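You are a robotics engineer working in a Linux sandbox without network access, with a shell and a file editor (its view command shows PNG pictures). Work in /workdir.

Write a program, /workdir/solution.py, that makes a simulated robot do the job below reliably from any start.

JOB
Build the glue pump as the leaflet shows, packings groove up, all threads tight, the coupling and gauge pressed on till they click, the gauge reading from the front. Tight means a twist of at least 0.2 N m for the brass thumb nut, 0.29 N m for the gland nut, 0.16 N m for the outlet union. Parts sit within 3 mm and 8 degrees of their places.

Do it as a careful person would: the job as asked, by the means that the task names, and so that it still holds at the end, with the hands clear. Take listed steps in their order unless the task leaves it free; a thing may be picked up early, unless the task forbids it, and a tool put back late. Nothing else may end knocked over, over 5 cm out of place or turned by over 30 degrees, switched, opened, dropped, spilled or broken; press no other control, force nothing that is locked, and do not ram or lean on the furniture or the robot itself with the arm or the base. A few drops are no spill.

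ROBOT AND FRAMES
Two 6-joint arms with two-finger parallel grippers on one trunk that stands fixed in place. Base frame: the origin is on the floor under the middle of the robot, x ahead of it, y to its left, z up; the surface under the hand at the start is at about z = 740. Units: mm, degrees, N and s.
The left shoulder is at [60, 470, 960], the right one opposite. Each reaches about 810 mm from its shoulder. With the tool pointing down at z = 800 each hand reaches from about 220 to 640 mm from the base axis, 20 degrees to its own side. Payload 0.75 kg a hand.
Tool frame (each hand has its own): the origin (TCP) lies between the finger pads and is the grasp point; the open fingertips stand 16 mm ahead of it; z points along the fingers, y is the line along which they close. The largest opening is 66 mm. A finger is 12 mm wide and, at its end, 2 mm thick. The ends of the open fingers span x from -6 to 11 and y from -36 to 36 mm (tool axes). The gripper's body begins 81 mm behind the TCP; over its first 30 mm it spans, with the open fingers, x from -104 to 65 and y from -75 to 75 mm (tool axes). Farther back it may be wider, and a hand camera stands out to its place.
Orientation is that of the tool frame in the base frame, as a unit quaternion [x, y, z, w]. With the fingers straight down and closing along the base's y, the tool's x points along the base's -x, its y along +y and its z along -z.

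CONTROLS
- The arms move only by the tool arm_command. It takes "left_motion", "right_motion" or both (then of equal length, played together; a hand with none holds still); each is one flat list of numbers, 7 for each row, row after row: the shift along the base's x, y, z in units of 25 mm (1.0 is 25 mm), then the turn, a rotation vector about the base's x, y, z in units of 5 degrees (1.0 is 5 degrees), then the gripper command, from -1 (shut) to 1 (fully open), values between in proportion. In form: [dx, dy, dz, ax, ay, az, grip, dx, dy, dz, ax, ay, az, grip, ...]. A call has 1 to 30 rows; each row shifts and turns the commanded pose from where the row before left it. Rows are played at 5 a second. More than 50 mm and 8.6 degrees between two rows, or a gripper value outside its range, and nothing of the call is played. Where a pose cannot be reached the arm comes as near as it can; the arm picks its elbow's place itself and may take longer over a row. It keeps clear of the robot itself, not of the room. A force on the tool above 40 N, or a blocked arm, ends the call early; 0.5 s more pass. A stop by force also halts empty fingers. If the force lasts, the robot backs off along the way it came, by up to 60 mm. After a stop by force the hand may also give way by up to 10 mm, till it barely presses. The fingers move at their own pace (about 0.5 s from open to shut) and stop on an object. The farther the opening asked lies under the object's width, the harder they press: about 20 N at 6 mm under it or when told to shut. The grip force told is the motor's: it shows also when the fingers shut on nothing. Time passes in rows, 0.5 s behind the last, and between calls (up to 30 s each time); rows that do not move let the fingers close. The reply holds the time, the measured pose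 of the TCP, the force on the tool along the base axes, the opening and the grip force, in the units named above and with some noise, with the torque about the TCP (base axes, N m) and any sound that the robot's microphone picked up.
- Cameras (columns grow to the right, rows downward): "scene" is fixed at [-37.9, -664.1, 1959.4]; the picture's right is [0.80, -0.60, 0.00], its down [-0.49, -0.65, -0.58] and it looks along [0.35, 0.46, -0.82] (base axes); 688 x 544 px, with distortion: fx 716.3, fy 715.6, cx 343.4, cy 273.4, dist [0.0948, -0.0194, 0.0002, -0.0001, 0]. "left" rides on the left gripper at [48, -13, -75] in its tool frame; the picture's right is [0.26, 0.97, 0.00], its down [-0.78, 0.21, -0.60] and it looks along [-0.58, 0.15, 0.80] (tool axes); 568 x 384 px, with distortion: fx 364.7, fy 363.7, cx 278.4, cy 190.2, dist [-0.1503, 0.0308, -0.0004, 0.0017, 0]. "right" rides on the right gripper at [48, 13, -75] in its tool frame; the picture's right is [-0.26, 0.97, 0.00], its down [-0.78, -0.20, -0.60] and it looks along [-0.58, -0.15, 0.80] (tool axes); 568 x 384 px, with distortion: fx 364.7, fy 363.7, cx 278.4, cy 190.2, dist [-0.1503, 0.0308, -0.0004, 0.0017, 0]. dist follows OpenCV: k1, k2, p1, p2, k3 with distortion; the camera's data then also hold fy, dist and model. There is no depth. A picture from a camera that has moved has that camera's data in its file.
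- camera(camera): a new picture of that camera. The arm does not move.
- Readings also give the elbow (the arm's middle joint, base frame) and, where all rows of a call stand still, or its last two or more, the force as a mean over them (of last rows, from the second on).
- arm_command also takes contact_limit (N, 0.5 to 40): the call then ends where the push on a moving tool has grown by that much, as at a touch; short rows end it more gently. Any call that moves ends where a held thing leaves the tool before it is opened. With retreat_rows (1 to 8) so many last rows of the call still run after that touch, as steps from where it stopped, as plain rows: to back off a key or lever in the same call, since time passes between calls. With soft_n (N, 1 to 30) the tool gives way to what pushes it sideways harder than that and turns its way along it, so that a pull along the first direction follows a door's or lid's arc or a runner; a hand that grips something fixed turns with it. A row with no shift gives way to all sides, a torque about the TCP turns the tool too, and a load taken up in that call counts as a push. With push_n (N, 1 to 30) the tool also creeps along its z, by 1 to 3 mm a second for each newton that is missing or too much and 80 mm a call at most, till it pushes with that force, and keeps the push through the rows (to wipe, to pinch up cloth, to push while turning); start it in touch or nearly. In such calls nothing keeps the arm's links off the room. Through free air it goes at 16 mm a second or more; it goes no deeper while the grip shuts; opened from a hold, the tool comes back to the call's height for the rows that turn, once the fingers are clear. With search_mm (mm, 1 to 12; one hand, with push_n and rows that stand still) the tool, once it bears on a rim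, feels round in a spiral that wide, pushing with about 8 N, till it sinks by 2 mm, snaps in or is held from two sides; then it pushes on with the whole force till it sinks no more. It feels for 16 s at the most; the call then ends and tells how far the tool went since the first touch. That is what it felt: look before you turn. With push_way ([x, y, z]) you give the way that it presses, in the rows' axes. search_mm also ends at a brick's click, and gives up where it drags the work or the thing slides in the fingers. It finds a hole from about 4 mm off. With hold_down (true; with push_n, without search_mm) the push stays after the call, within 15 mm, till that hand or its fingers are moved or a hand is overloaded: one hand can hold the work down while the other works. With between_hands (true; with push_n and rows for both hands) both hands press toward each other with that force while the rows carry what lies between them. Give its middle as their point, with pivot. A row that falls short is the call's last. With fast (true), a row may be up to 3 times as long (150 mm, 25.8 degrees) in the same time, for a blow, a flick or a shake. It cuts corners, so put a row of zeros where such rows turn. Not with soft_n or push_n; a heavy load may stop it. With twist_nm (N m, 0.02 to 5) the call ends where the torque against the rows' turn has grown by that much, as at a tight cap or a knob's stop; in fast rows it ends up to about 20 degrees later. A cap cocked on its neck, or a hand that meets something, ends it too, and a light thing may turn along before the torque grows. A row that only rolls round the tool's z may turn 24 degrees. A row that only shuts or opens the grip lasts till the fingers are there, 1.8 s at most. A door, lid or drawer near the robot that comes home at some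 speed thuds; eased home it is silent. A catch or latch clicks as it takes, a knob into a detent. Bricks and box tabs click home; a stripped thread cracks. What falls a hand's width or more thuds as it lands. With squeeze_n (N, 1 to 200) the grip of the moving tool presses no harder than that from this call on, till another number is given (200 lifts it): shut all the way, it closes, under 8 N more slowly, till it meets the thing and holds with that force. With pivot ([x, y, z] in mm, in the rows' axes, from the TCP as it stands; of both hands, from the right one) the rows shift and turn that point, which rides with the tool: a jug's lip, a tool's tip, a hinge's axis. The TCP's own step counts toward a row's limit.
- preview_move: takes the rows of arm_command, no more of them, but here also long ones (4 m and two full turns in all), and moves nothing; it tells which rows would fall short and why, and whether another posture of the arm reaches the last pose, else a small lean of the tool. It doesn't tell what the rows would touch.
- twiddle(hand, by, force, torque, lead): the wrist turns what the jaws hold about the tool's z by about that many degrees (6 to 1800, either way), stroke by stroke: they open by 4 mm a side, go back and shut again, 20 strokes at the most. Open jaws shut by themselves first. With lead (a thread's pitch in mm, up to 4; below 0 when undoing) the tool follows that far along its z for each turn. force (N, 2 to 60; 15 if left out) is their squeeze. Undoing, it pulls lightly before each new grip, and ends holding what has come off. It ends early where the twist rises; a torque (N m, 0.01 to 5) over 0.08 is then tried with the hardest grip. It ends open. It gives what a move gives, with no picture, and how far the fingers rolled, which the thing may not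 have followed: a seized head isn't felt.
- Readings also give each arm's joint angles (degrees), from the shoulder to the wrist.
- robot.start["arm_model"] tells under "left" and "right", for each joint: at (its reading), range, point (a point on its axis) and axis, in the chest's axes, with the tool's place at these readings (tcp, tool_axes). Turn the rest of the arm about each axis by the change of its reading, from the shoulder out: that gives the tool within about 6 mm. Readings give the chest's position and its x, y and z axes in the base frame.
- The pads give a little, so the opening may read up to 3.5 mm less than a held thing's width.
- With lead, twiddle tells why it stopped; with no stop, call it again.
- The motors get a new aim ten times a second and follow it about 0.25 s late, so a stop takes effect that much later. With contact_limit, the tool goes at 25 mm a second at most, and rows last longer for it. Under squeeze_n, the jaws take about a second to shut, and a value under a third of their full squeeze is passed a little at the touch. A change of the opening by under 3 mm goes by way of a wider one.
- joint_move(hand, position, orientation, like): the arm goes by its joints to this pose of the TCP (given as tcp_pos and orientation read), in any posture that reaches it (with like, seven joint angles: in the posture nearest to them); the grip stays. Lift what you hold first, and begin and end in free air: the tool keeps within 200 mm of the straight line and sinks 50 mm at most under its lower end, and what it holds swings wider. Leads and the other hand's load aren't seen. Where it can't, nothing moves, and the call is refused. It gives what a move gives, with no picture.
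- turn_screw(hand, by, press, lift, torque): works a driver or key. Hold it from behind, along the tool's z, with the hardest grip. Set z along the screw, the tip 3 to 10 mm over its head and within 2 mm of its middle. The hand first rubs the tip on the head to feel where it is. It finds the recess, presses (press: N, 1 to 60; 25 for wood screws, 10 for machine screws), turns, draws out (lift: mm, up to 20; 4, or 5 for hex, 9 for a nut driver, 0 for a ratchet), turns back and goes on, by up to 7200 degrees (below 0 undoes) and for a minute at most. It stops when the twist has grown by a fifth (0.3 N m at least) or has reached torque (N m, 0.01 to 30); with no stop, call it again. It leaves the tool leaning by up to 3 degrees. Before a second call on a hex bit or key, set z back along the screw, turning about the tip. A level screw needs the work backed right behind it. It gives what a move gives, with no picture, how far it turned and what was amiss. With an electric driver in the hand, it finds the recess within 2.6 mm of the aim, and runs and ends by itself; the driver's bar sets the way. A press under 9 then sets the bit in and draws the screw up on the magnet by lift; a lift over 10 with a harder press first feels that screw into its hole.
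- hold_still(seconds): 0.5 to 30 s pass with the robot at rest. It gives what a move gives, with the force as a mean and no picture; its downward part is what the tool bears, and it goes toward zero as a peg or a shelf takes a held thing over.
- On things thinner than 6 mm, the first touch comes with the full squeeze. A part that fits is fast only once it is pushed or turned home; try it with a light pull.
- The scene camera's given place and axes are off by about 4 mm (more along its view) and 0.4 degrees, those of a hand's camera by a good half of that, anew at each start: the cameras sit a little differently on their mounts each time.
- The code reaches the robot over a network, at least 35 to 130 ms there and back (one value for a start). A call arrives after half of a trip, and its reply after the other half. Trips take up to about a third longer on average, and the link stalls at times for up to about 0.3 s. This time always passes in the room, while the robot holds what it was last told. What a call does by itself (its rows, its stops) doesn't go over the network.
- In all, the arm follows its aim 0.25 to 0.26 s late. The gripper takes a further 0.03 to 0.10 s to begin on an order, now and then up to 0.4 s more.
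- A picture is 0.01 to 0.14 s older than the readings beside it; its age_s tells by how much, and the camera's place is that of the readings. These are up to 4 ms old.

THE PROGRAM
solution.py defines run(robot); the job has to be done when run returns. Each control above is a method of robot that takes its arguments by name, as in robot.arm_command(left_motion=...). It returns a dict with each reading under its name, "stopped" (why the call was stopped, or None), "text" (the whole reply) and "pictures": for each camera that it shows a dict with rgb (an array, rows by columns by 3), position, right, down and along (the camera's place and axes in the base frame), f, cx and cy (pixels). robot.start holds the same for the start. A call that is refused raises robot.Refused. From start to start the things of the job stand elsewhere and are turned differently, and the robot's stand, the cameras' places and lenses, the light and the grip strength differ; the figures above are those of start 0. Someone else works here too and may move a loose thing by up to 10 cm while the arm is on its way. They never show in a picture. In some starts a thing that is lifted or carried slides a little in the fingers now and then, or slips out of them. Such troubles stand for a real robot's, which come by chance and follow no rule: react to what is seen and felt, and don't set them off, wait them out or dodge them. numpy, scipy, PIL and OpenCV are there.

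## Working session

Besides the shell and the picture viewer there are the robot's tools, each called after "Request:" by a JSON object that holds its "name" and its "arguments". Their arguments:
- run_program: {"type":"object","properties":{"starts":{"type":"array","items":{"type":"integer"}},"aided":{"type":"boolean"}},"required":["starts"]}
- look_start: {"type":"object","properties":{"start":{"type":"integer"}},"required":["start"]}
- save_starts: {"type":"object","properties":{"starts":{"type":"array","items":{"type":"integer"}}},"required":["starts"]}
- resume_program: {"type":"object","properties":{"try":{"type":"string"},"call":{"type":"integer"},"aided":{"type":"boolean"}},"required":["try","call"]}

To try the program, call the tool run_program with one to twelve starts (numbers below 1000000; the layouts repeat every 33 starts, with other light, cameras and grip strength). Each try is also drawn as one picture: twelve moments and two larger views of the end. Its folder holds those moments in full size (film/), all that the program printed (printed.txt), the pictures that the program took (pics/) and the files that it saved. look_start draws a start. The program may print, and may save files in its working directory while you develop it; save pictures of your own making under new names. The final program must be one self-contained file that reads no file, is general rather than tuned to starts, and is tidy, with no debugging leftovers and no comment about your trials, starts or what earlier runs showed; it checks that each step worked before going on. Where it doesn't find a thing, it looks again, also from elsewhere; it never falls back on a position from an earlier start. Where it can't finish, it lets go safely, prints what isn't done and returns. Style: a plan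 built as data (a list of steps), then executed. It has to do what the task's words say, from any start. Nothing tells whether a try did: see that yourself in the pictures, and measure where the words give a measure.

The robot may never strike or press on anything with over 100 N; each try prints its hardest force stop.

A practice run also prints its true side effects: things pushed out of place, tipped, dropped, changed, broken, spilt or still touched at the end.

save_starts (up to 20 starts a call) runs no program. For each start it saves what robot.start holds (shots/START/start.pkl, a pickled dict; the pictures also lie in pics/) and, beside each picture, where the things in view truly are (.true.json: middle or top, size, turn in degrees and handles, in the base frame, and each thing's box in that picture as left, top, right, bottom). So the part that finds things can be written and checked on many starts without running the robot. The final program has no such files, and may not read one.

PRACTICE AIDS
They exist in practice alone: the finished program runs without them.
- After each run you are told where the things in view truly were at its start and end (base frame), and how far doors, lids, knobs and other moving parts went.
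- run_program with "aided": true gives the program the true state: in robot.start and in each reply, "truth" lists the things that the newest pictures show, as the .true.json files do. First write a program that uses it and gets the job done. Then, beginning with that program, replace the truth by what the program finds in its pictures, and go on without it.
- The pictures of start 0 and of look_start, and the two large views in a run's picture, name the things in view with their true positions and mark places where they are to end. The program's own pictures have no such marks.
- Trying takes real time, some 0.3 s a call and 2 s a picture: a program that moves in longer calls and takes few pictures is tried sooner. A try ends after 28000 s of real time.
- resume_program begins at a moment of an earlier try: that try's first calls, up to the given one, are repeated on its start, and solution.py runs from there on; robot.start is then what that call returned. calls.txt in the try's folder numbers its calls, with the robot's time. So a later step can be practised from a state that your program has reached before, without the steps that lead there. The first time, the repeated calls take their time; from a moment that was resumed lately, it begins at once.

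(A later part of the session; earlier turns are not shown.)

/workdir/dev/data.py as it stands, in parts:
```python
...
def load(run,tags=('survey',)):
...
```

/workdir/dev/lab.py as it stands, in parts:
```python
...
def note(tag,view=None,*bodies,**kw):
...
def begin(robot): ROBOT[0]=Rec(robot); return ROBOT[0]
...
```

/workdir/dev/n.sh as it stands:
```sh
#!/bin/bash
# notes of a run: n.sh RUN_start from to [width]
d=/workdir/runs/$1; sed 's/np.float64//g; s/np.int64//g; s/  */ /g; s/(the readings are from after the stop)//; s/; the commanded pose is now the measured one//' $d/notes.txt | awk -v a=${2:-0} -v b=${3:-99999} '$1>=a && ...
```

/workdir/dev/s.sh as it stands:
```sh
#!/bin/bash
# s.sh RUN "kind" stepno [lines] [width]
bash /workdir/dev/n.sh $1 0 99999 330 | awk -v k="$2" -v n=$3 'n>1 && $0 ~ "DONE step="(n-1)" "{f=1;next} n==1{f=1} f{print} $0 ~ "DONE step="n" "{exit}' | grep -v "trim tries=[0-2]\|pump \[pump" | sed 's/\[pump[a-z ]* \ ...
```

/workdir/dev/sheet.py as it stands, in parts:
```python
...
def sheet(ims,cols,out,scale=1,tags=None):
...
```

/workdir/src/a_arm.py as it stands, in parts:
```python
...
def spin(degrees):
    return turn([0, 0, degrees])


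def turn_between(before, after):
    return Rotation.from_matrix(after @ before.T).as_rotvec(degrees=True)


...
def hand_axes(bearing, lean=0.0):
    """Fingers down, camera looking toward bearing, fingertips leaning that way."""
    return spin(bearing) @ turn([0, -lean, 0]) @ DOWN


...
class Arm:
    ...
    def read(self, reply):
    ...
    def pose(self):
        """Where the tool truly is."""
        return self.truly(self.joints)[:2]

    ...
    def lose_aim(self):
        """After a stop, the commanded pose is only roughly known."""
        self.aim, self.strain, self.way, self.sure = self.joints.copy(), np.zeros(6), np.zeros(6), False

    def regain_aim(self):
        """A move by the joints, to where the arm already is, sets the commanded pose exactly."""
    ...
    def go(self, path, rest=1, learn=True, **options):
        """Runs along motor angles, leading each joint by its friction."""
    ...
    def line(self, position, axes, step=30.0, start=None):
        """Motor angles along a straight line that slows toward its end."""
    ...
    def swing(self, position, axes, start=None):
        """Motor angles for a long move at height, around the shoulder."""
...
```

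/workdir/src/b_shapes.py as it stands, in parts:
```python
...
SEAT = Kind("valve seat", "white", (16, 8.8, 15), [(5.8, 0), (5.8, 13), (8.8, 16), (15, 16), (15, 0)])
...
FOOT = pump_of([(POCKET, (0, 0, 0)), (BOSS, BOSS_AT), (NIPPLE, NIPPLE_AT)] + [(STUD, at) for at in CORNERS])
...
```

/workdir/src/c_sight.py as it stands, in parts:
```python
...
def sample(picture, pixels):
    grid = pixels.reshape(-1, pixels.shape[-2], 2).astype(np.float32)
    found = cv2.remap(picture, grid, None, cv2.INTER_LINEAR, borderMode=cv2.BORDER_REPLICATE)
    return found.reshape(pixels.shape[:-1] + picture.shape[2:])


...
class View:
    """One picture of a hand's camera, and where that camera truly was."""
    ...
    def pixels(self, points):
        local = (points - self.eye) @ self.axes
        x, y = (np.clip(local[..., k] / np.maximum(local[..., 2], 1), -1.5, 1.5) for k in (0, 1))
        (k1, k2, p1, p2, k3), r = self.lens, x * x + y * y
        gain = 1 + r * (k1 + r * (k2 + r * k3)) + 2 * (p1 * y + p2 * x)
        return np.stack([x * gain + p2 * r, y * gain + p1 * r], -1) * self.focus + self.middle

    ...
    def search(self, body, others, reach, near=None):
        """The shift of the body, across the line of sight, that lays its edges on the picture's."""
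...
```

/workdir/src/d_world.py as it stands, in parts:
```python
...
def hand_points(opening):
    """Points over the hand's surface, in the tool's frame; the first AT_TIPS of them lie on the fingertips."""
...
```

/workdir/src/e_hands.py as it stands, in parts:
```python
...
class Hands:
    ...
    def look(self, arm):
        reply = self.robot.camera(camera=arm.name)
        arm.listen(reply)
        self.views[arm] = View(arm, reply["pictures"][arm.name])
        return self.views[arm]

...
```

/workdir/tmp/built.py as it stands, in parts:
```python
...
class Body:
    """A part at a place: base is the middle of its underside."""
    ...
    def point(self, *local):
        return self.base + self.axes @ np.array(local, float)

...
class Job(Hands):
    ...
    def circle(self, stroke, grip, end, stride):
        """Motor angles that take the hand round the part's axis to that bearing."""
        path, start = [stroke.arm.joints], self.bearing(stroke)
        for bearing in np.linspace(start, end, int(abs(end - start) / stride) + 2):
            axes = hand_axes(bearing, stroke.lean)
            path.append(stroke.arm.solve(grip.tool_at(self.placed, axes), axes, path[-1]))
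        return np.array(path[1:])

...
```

```bash
cd /workdir; cat > tmp/g2.py <<'E'
import sys,pickle,re,json; sys.path[:0]=['/workdir/dev','/workdir/src']
import lab; from f_job import *
tag,v0,bs=pickle.load(open('/workdir/runs/033_start2/ov/003.pkl','rb'))
pump=Body(FOOT,*bs[0][1:]); part=Body(SEAT,*bs[1][1:])
hb=(part.base-v0.at)@v0.hand; ha=v0.hand.T@part.axes
p=json.load(open('/workdir/runs/034_start2/pics/077_left.json')); p['rgb']=cv2.imread('/workdir/runs/034_start2/pics/077_left.png')[...,::-1].copy()
v=View(v0.arm,p); print(v0.arm.errors.round(2), v0.joints, v.joints)
held=Body(SEAT,v.at+v.hand@hb,v.hand@ha)
s=v.fit(held,reach=3,doubt=(2,1.5,1,1,3,3),frame=v.hand); print('held',s.base,s.base-held.base,s.support)
q=v.fit(pump,[s],6,(2,2,1,.01,.01,.6),near=(pump.point(0,0,26),32)); print('pump',q.base,q.base-pump.base,q.support)
q2=v.fit(pump,[s],6,(3,3,3,2,2,2)); print('pump all',q2.base,q2.base-pump.base,q2.support,turn_between(pump.axes,q2.axes))
q3=v0.fit(pump,[part],6,(3,3,3,2,2,2)); print('pump all aim',q3.base,q3.base-pump.base,q3.support,turn_between(pump.axes,q3.axes))
import os; os.chdir('/workdir/tmp'); note('x',v,q,s)
E
python3 tmp/g2.py; cp tmp/ov/001.jpg tmp/a.jpg; bash dev/n.sh 033_start2 0 59 | tail -2; grep "^5[3-9] " runs/033_start2/follow.txt | cut -c1-250
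```

```text
[ 0.5  0.1  0.1 -2.4 -0.1 -0.2  0.0 -1.1 -0.6 -0.3 -0.0  0.0  1.9 -0.1  2.2] [ 41.7  38.6  79.5   2.4  61.9 -10.8] [ 41.8  40.7  81.4   1.6  59.3 -10.4]
held [424.1 143.5 765.8] [ 0.1 -0.1 -0.2] 0.7118094087374935
pump [423.4 143.9 741.1] [-0.0 -0.1  0.5] 0.6303549768681703
pump all [423.4 143.7 741.9] [ 0.1 -0.2  1.2] 0.5496109115559796 [-0.4 -0.3  0.0]
pump all aim [423.3 143.7 739.8] [-0.0 -0.3 -0.8] 0.629841643468888 [-0.4 -0.0  0.1]
58 hover d=[ 0.6 -0.2 2.0] F=[-0.9 2.1 2.4] op=27.90
59 sunk d=[ 0.1 0.2 -0.2] F=[-12.7 11.3 7.2] op=27.90
53 l n4 want=0.00,-4.08,-0.35,0.04,4.43,-0.05 daim=0.00,-5.92,-0.98,-0.07,4.84,0.11 got=0.02,-3.67,-0.69,0.11,4.49,0.00 lead=0.01,-2.61,-0.58,-0.17,0.29,0.00 sag=0.00,-1.62,-0.33,-0.13,0.22,0.13 fr=0.09,1.16,0.30,0.05,0.09,0.10 q=5.97,30.62,99.97,2.0
54 l n14 want=35.85,7.94,-20.12,0.40,11.76,-5.74 daim=35.93,9.98,-19.57,0.49,11.60,-5.71 got=35.77,7.87,-20.31,0.39,12.00,-5.70 lead=0.17,-0.51,0.15,-0.08,-0.11,-0.01 sag=0.03,-1.59,-0.26,-0.13,0.15,0.12 fr=0.11,1.18,0.35,0.05,0.13,0.11 q=41.74,38.49
56 l n3 want=0.02,0.99,1.66,-0.53,-1.21,0.17 daim=-0.05,0.98,1.60,-0.64,-1.08,0.41 got=0.05,0.65,2.11,-0.42,-1.42,0.30 lead=0.07,-0.18,-0.35,-0.29,0.22,0.10 sag=0.03,-1.50,-0.37,-0.18,0.19,0.08 fr=0.11,1.23,0.28,0.09,0.11,0.09 q=41.79,39.14,81.76,2.0
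```

View /workdir/tmp/a.jpg

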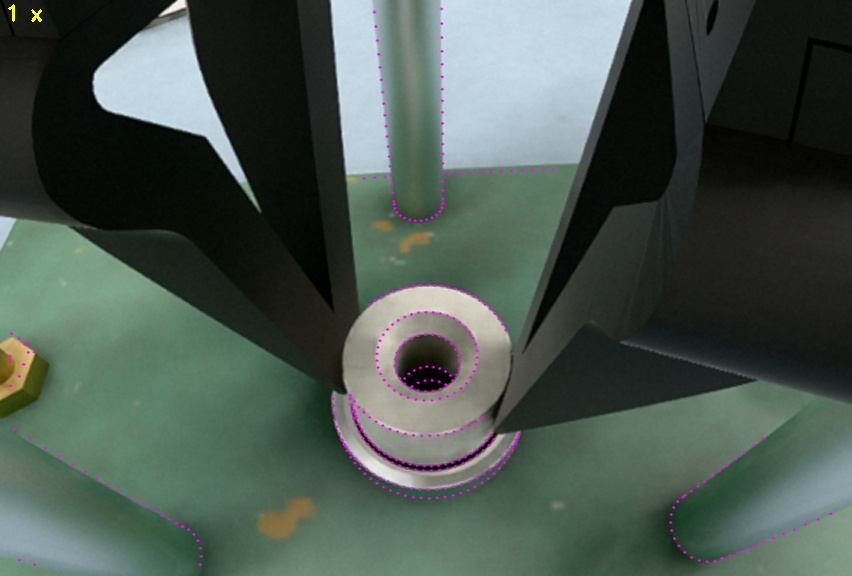

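```bash
cd /workdir; cat > tmp/g3.py <<'E'
import sys,pickle,re,json; sys.path[:0]=['/workdir/dev','/workdir/src']
import lab; from f_job import *
for s in 0,3,8,12,13,19,24,27,28:
    T=json.load(open(f'/workdir/shots/{s}/pics/000_scene.true.json')); T=T if isinstance(T,list) else T['things']
    f=[t for t in T if t['name']=='pump foot'][0]
    L=[l for l in open(f'/workdir/runs/033_start{s}/notes.txt') if 'inspect' in l][0]
    m=re.search(r'seat\((-?\d+),(-?\d+)',L); p=np.array([float(m[1]),float(m[2]),0])
    print(s,f['centre'],f['yaw'],(p-f['centre'])@spin(f['yaw']))
E
python3 tmp/g3.py; python3 - <<'E'
import cv2
im=cv2.imread('/workdir/runs/034_start2/pics/077_left.png')[::-1,::-1]
a=cv2.resize(im[180:345,200:370],None,fx=5,fy=5,interpolation=cv2.INTER_CUBIC)
import glob,pickle,numpy as np
im=cv2.imread(sorted(glob.glob('/workdir/runs/033_start2/pics/*left.png'))[12])[::-1,::-1]
print(sorted(glob.glob('/workdir/runs/033_start2/pics/*left.png'))[10:16])
b=cv2.resize(im[219:384,200:370],None,fx=5,fy=5,interpolation=cv2.INTER_CUBIC)
cv2.imwrite('/workdir/tmp/a.jpg',np.hstack([a,b]))
E
```

```text
0 [428.0, 12.0, 800.0] 23.0 [  -0.5  -13.9 -800.0]
3 [444.0, 59.0, 800.0] -73.0 [   0.0  -13.6 -800.0]
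8 [463.0, 177.0, 800.0] 154.0 [   0.8  -13.0 -800.0]
12 [419.0, 135.0, 800.0] -91.0 [   0.2  -13.0 -800.0]
13 [420.0, 113.0, 800.0] -102.0 [  -1.2  -13.5 -800.0]
19 [397.0, 100.0, 800.0] -91.0 [   0.2  -13.0 -800.0]
24 [512.0, 101.0, 800.0] -87.0 [   0.3  -14.0 -800.0]
27 [373.0, 111.0, 800.0] -91.0 [  -0.8  -13.0 -800.0]
28 [468.0, 16.0, 800.0] -86.0 [  -0.9  -13.0 -800.0]
['/workdir/runs/033_start2/pics/029_left.png', '/workdir/runs/033_start2/pics/060_left.png', '/workdir/runs/033_start2/pics/070_left.png', '/workdir/runs/033_start2/pics/088_left.png', '/workdir/runs/033_start2/pics/110_left.png', '/workdir/runs/033_start2/pics/142_left.png']
```

View /workdir/tmp/a.jpg

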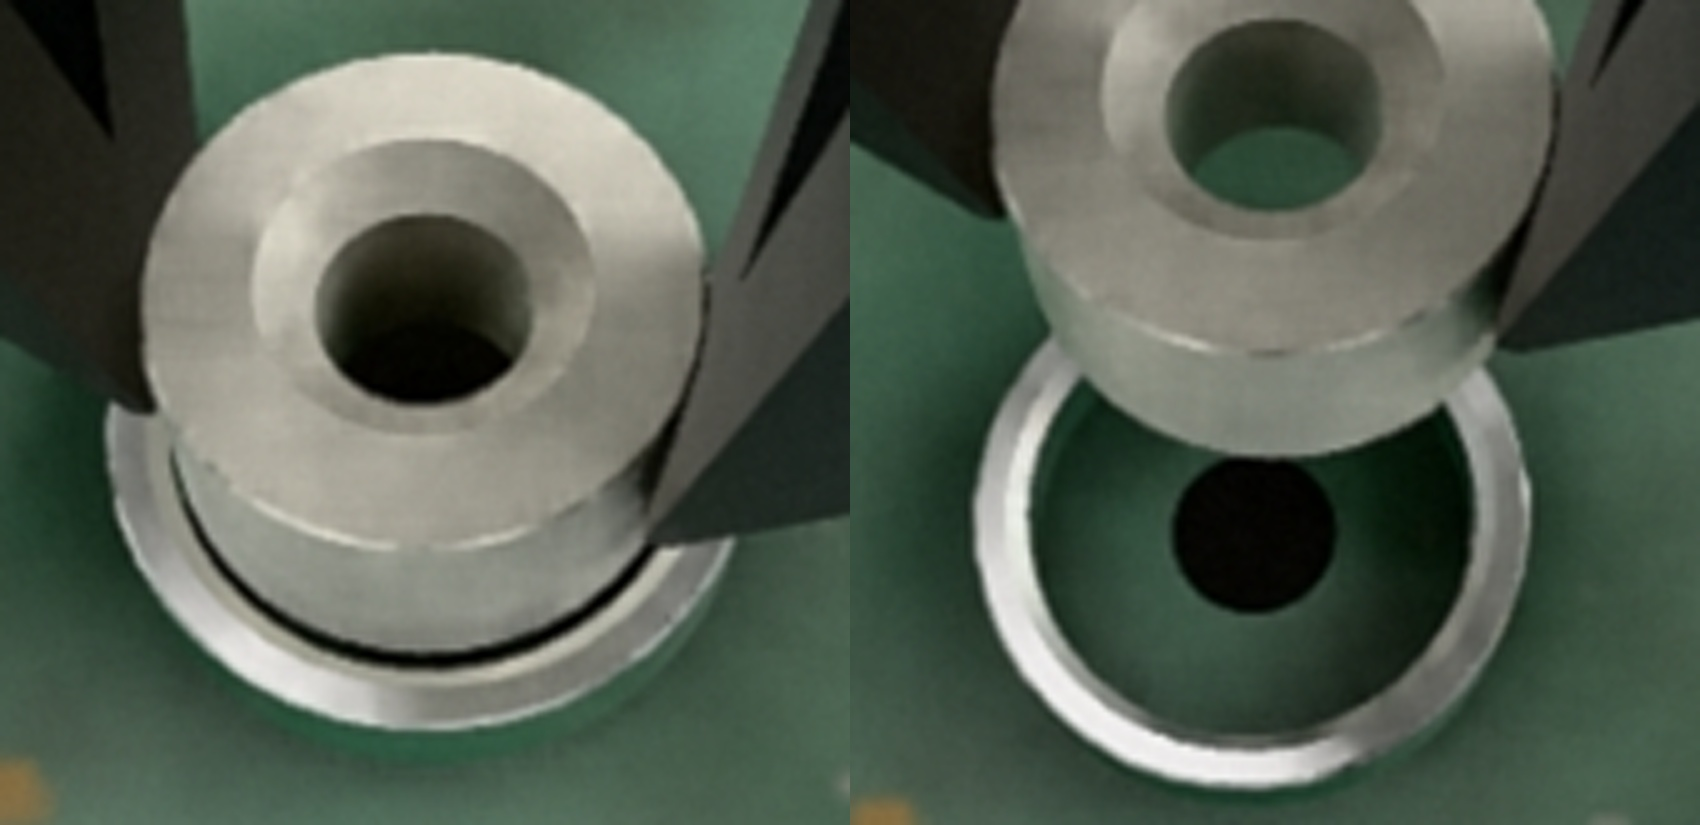

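```bash
cd /workdir; cat > solution.py <<'E'
import sys; sys.path[:0]=['/workdir/dev','/workdir/src']
import lab, pickle; from x import *
def run(robot):
    robot=lab.begin(robot); job=load('/workdir/runs/033_start13/cp_1.pkl')
    L,R=job.arms
    for a in job.arms: a.read(robot.start); a.lose_aim(); a.regain_aim()
    R.go(R.swing(np.array([400,-200,1060.]),hand_axes(30,10)))
    L.go(L.swing(np.array([400,130,1000.]),hand_axes(0,0)))
    R.go(R.swing(np.array([400,-30,1064.]),hand_axes(90,53)))
    out=[]
    for op,b in (28,0),(28,45),(28,90),(66,90),(66,0),(66,-90),(28,-90),(28,-45):
        L.grip=op
        L.go(L.line(np.array([400,130,1000.]),hand_axes(b,0)),rest=3)
        v=job.look(R); out.append((L.opening,b,L.pose(),v.rgb.copy(),v.eye,v.axes,v.focus,v.middle,v.lens))
    R.go(R.line(np.array([400,-10,900.]),hand_axes(90,88)))
    for op,b in (28,-90),(28,0),(28,90):
        L.grip=op
        L.go(L.line(np.array([400,130,1000.]),hand_axes(b,0)),rest=3)
        v=job.look(R); out.append((L.opening,b,L.pose(),v.rgb.copy(),v.eye,v.axes,v.focus,v.middle,v.lens))
    pickle.dump(out,open('hand.pkl','wb'))
E
```

```text
(no output)
```

Request:
{"name": "resume_program", "arguments": {"try": "033_start13", "call": 3, "aided": true}}

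```text
start 13: the program ran to its end; ended at 49 s after 28 calls; force stops 0; side effects: none; picture: runs/035_start13/film.png
truly, at the start (base frame, mm): pump foot middle [420.0, 113.0, 800.0], turned -102.0 degrees; ceramic valve seat middle [502.0, 471.0, 748.0], turned -142.0 degrees; large steel ball middle [325.0, 475.0, 749.0], turned -64.0 degrees; brass ball cage middle [451.0, 568.0, 757.0], turned 62.0 degrees; pump cylinder middle [228.0, 8.0, 778.0], turned 0.0 degrees; orange gasket middle [264.0, 498.0, 744.0], turned -176.0 degrees; pump piston middle [437.0, 297.0, 790.0], turned -141.0 degrees; top casting middle [651.0, 403.0, 761.0], turned -126.0 degrees; support ring middle [519.0, -332.0, 744.0], turned 72.0 degrees; blue packing middle [366.0, -137.0, 744.0], turned -89.0 degrees; white packing middle [385.0, -312.0, 744.0], turned -124.0 degrees; blue packing middle [321.0, -239.0, 744.0], turned -56.0 degrees; small steel ball middle [348.0, 383.0, 747.0], turned 170.0 degrees; brass thumb nut middle [396.0, -65.0, 747.0], turned -91.0 degrees; brass thumb nut middle [295.0, -107.0, 747.0], turned -103.0 degrees; brass thumb nut middle [502.0, -277.0, 747.0], turned 15.0 degrees
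truly, at the end (base frame, mm): pump foot middle [420.0, 113.0, 800.0], turned -102.0 degrees; ceramic valve seat middle [502.0, 471.0, 748.0], turned -142.0 degrees; large steel ball middle [325.0, 475.0, 749.0], turned -64.0 degrees; brass ball cage middle [451.0, 568.0, 757.0], turned 62.0 degrees; pump cylinder middle [228.0, 8.0, 778.0], turned 0.0 degrees; orange gasket middle [264.0, 498.0, 744.0], turned -176.0 degrees; pump piston middle [437.0, 297.0, 790.0], turned -141.0 degrees; top casting middle [651.0, 403.0, 761.0], turned -126.0 degrees; support ring middle [519.0, -332.0, 744.0], turned 72.0 degrees; blue packing middle [366.0, -137.0, 744.0], turned -89.0 degrees; white packing middle [385.0, -312.0, 744.0], turned -124.0 degrees; blue packing middle [321.0, -239.0, 744.0], turned -56.0 degrees; small steel ball middle [348.0, 383.0, 747.0], turned 170.0 degrees; brass thumb nut middle [396.0, -65.0, 747.0], turned -91.0 degrees; brass thumb nut middle [295.0, -107.0, 747.0], turned -103.0 degrees; brass thumb nut middle [502.0, -277.0, 747.0], turned 15.0 degrees
```

```bash
cd /workdir; cat > tmp/h1.py <<'E'
import sys,pickle; sys.path[:0]=['/workdir/dev','/workdir/src']
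import lab; from f_job import *; from sheet import sheet
D=pickle.load(open('/workdir/runs/035_start13/hand.pkl','rb'))
ims=[]
for op,b,(at,ax),rgb,eye,axes,f,m,lens in D:
    v=View.__new__(View); v.eye,v.axes,v.focus,v.middle,v.lens=eye,axes,f,m,lens
    im=(255*(rgb[...,::-1]/255)**.5).astype(np.uint8).copy()
    for p in v.pixels(at+hand_points(round(op))@ax.T): cv2.circle(im,tuple(int(x) for x in p),1,(255,0,255),-1)
    ims.append(im[::-1,::-1])
sheet(ims,3,'/workdir/tmp/a.jpg',1,[f'{d[0]} {d[1]}' for d in D])
E
python3 tmp/h1.py
```

```text
(no output)
```

View /workdir/tmp/a.jpg

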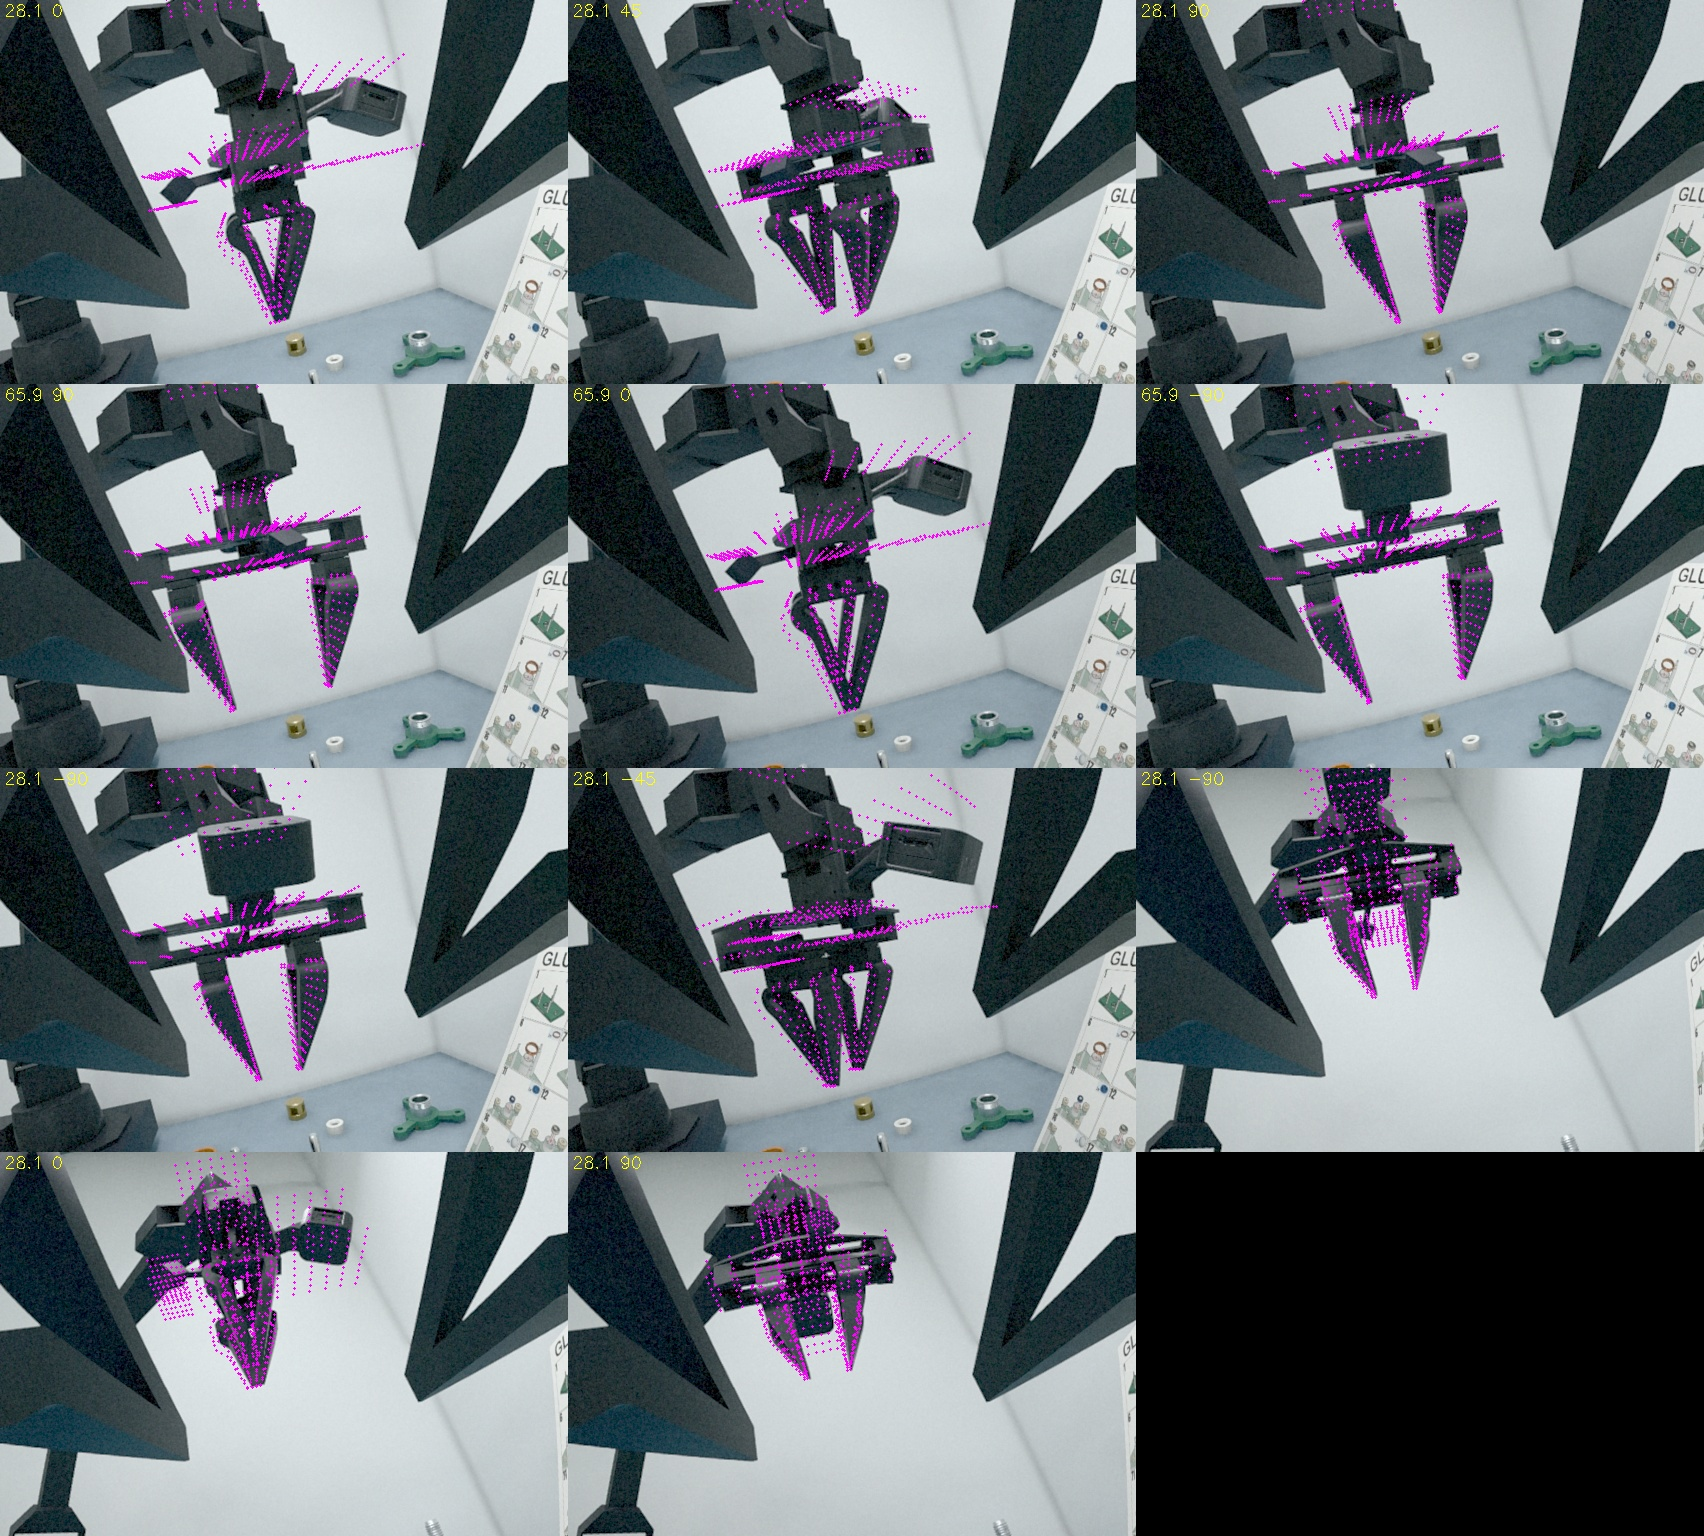

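```bash
cd /workdir; cat > tmp/h2.py <<'E'
import sys,pickle; sys.path[:0]=['/workdir/dev','/workdir/src']
import lab; from f_job import *; from sheet import sheet; from c_sight import sample
D=pickle.load(open('/workdir/runs/035_start13/hand.pkl','rb'))
def rect(i,axis,val,lo=-110,hi=100,sc=4):
    op,b,(at,ax),rgb,eye,axes,f,m,lens=D[i]
    v=View.__new__(View); v.eye,v.axes,v.focus,v.middle,v.lens=eye,axes,f,m,lens
    u,z=np.meshgrid(np.arange(lo,hi,1/sc),np.arange(-150,25,1/sc))
    P=np.dstack([np.full_like(u,val),u,z] if axis==0 else [u,np.full_like(u,val),z])
    im=sample((255*(rgb[...,::-1]/255)**.45).astype(np.uint8),v.pixels(at+P@ax.T)).copy(); o=im.copy()
    for a in range(lo,hi,10): cv2.line(o,((a-lo)*sc,0),((a-lo)*sc,999),(0,0,255) if a%50==0 else (0,255,255),1)
    for a in range(-150,25,10): cv2.line(o,(0,(a+150)*sc),(999,(a+150)*sc),(0,0,255) if a%50==0 else (0,255,255),1)
    im=cv2.addWeighted(im,.7,o,.3,0); cv2.putText(im,f'{i} {"xy"[axis]}={val} eye{((eye-at)@ax).round()}',(5,20),0,.6,(255,0,0),2); return im
sheet([rect(*a) for a in eval(sys.argv[1])],2,'/workdir/tmp/a.jpg',1)
E
python3 tmp/h2.py "[(0,1,-75),(0,1,0),(2,0,15),(6,0,-15)]"
```

```text
(no output)
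```

View /workdir/tmp/a.jpg

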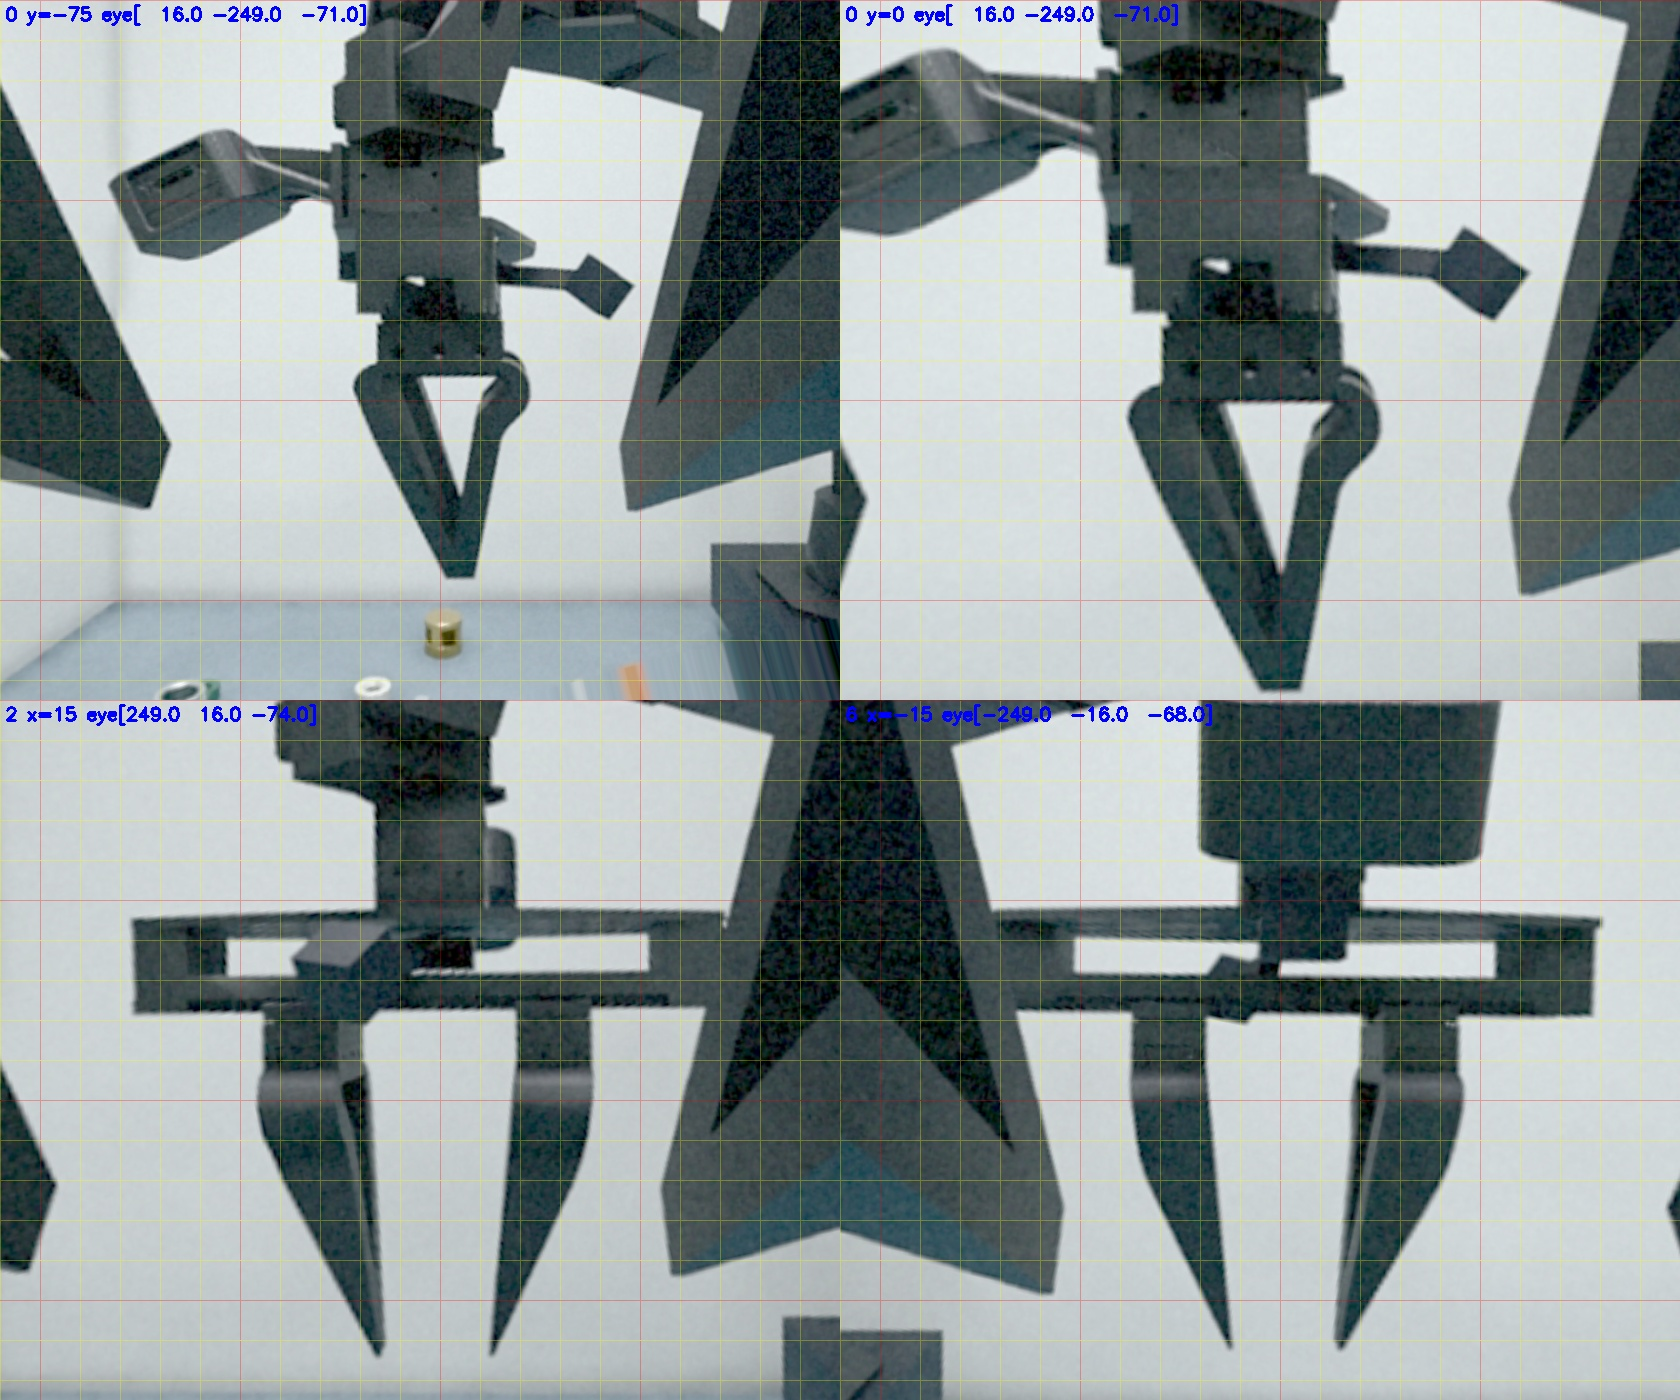

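```bash
cd /workdir; grep -n "hand_points\|BEARINGS\|AT_TIPS\| 12 \*\|or 12" src/*.py | cut -c1-170; bash dev/s.sh 033_start0 x 8 75 170
```

```text
src/d_world.py:7:AT_TIPS = 48
src/d_world.py:204:        gaps = [np.maximum(self.distances(self.from_clutter, points), height - 13).min() + 4, height[AT_TIPS:].min() + 4]
src/d_world.py:265:def hand_points(opening):
src/d_world.py:266:    """Points over the hand's surface, in the tool's frame; the first AT_TIPS of them lie on the fingertips."""
src/e_hands.py:13:BEARINGS = np.arange(0, 360, 12)
src/e_hands.py:21:    x, y, z = (position + hand_points(WIDEST) @ axes.T).T
src/e_hands.py:115:            return hand_points(round(opening))
src/e_hands.py:118:        return np.vstack([hand_points(round(opening)), held.base + rims @ held.axes.T])
src/e_hands.py:172:        points, costs = hand_points(round(grip.open)), np.full(len(bearings), 1000.0)
src/e_hands.py:195:        total = take[:, None] + put + 1e4 * ((BEARINGS[:, None] - BEARINGS) % (kind.period or 12) != 0)
src/e_hands.py:197:        return total.min(), BEARINGS[first], BEARINGS[second]
src/e_hands.py:207:                take[way] = self.awkwardness(*way, part, grip, bodies, part.heading() + BEARINGS) + lean ** 2 / 125
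src/e_hands.py:208:                put[way] = self.awkwardness(*way, goal, grip, bodies, goal.heading() + BEARINGS, rise) + lean ** 2 / 40
src/e_hands.py:215:                down, up = (self.awkwardness(*way, Body(kind, spot), grip, bodies, BEARINGS) for way in (giver, taker))
src/e_hands.py:216:                for steps in range(len(BEARINGS) if kind.period else 1):
src/e_hands.py:220:                        least, leg, way, where = total, first, giver, Body(kind, spot, spin(BEARINGS[steps]))
src/e_hands.py:233:        headings = BEARINGS if part.tilt() > 160 else np.array([part.heading()])
src/e_hands.py:242:                    onward = 30 + np.min([costs(*way, -min(rest[0], 92), body, BEARINGS) for way in product(self.arms, (1, -1))], 0)
src/e_hands.py:244:                    put = costs(arm, side, change, body, BEARINGS) + onward
src/e_hands.py:245:                    first, second, back = headings[take.argmin()], BEARINGS[put.argmin()], 90 - 90 * side
src/e_hands.py:408:                   zip(self.awkwardness(arm, lean, resting(part.kind, rest, 0, spot), grip, self.bodies(), BEARINGS), BEARINGS)]
src/f_job.py:128:        arm.go(arm.line(end + 12 * UP - axes @ point, axes, 15))
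src/f_job.py:243:                costs = self.awkwardness(arm, lean, self.placed, grip, self.bodies(), BEARINGS, 25) + 8 * (arm is not self.active)
src/f_job.py:244:                choices += [(np.roll(costs, -index)[:count + 1].max() + 250 / count + lean ** 2 / 40, Stroke(arm, lean, last + 12 * count, last))
src/f_job.py:245:                            for index, last in enumerate(BEARINGS) for count in range(2, 16)]
273 plan kind=thumb nut arm=right lean=29 cost=41.36 relay=None
277 pick s0.61 v1.00 moved=[-0.5 0.4 0.0] yaw=-0.00 tilt=0.00 truth=nut(343,-168,7 t0 y-141) #29
282 descend tries=2 owed=1.82 miss=[ 0.5 -0.3 0.4]
283 grip opening=25.60 force=19.80 miss=[ 0.5 -0.3 0.4]
287 held s0.73 v0.74 moved=[-1.1 0.1 -0.2] tilt=[-0.1 -1.8 0.3] #30
287 aim Ps0.45 s0.00 v0.00 moved=[ 1.7 -0.2 -0.2] yaw=-0.00 #31
290 descend tries=2 owed=1.88 miss=[ 0.1 0.5 -1.2]
296 trim tries=6 miss=[ 0.3 -0.2]
296 hover d=[-0.2 0.5 2.1] F=[-4.9 -9.4 2.5] op=25.50
297 sunk d=[-0.1 1.2 -0.7] F=[ 1.1 -0.9 5.9] op=25.50
299 wiggled d=[-0.6 0.2 -6.0] F=[2.7 7.2 7.1] op=25.50
301 strokes cost=36.93 arm=left lean=0 first=348 last=168
305 inspect s0.87 v0.98 Ps0.00 d=[1.1 0.1 7.8] tilt=0.41 =nut(411,53,122 t0 y77) #32
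311 trim tries=5 miss=[-0.5 0.3]
314 descend tries=3 owed=1.33 miss=[-1.6 1.5 -3.1]
316 stroke turned=89.65 stopped=False op=26.10 d=[ 2.4 -0.5 -2.9] c=[-0.9 -0.6 -0.9] tw=0.03
320 stroke turned=269.45 stopped=False op=26.10 d=[-0.6 0.1 -0.1] c=[-0.9 -0.6 -1.5] tw=0.05
324 stroke turned=449.06 stopped=False op=25.90 d=[ 0.5 -0.1 0.7] c=[-0.9 -0.6 -2.1] tw=0.07
328 stroke turned=629.19 stopped=False op=25.90 d=[ 0.5 -0.1 1.3] c=[-0.9 -0.5 -2.7] tw=0.06
332 stroke turned=809.29 stopped=False op=26.10 d=[ 1.5 -0.3 -0.8] c=[-0.9 -0.5 -3.3] tw=0.05
336 stroke turned=989.29 stopped=False op=26.10 d=[-0.9 0.2 -1.9] c=[-0.9 -0.7 -3.9] tw=-0.01
340 stroke turned=1169.31 stopped=False op=26.10 d=[ 0.7 -0.1 1.1] c=[-0.9 -0.5 -4.5] tw=0.02
344 stroke turned=1349.56 stopped=False op=25.50 d=[-1.3 0.3 1.0] c=[-0.8 -0.4 -5.1] tw=0.04
348 stroke turned=1529.54 stopped=False op=25.50 d=[-0.9 0.2 3.0] c=[-0.9 -0.7 -5.7] tw=0.13
352 stroke turned=1709.62 stopped=False op=25.50 d=[ 0.1 -0.0 -0.0] c=[-0.9 -0.7 -6.3] tw=0.06
356 stroke turned=1889.71 stopped=False op=25.50 d=[-0.5 0.1 -0.1] c=[-0.9 -0.6 -6.9] tw=0.07
360 stroke turned=2069.86 stopped=False op=25.50 d=[ 0.1 -0.0 -0.1] c=[-0.9 -0.6 -7.5] tw=0.05
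364 stroke turned=2188.18 stopped=True op=25.60 d=[-0.1 -0.1 -2.1] c=[-0.6 -0.8 -7.8] tw=-0.27
370 inspect s0.87 v0.97 Ps0.00 d=[ 0.8 -0.2 0.4] tilt=0.51 =nut(411,53,114 t0 y65) #33
374 descend tries=2 owed=0.10 miss=[ 0.1 0.7 -1.8]
376 prove stopped=True limit=0.24 rolled=13.18 op=25.50 tw=-0.10
379 TROUBLE why=the left fingers are shut on nothing
381 strokes cost=32.69 arm=left lean=8 first=384 last=240
384 inspect s0.80 v1.00 Ps0.00 d=[ 0.1 -0.3 0.8] tilt=0.70 =nut(411,53,114 t0 y64) #34
388 descend tries=2 owed=1.22 miss=[-0.2 0.8 -1.1]
390 stroke turned=2232.02 stopped=False op=26.10 d=[-2.2 -3.8 0.1] c=[-0.2 -0.6 -0.8] tw=0.22
394 stroke turned=2243.36 stopped=True op=25.60 d=[-1.6 -0.4 2.1] c=[-0.2 -0.4 -0.8] tw=-0.18
400 inspect s0.81 v1.00 Ps0.00 d=[-0.0 -0.1 1.0] tilt=0.53 =nut(411,53,114 t0 y59) #35
402 descend tries=1 owed=-3.29 miss=[-1.2 1.9 -1.7]
404 prove stopped=False limit=0.22 rolled=23.33 op=26.10 tw=0.15
408 prove stopped=True limit=0.22 rolled=12.14 op=25.50 tw=-0.06
412 prove stopped=True limit=0.22 rolled=14.96 op=25.30 tw=-0.04
416 prove stopped=False limit=0.22 rolled=23.57 op=25.60 tw=0.10
421 inspect s0.79 v0.98 Ps0.00 d=[ 0.3 -0.4 0.7] tilt=0.93 =nut(411,53,114 t0 y58) #36
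421 DONE step=8 clock=813.90
```

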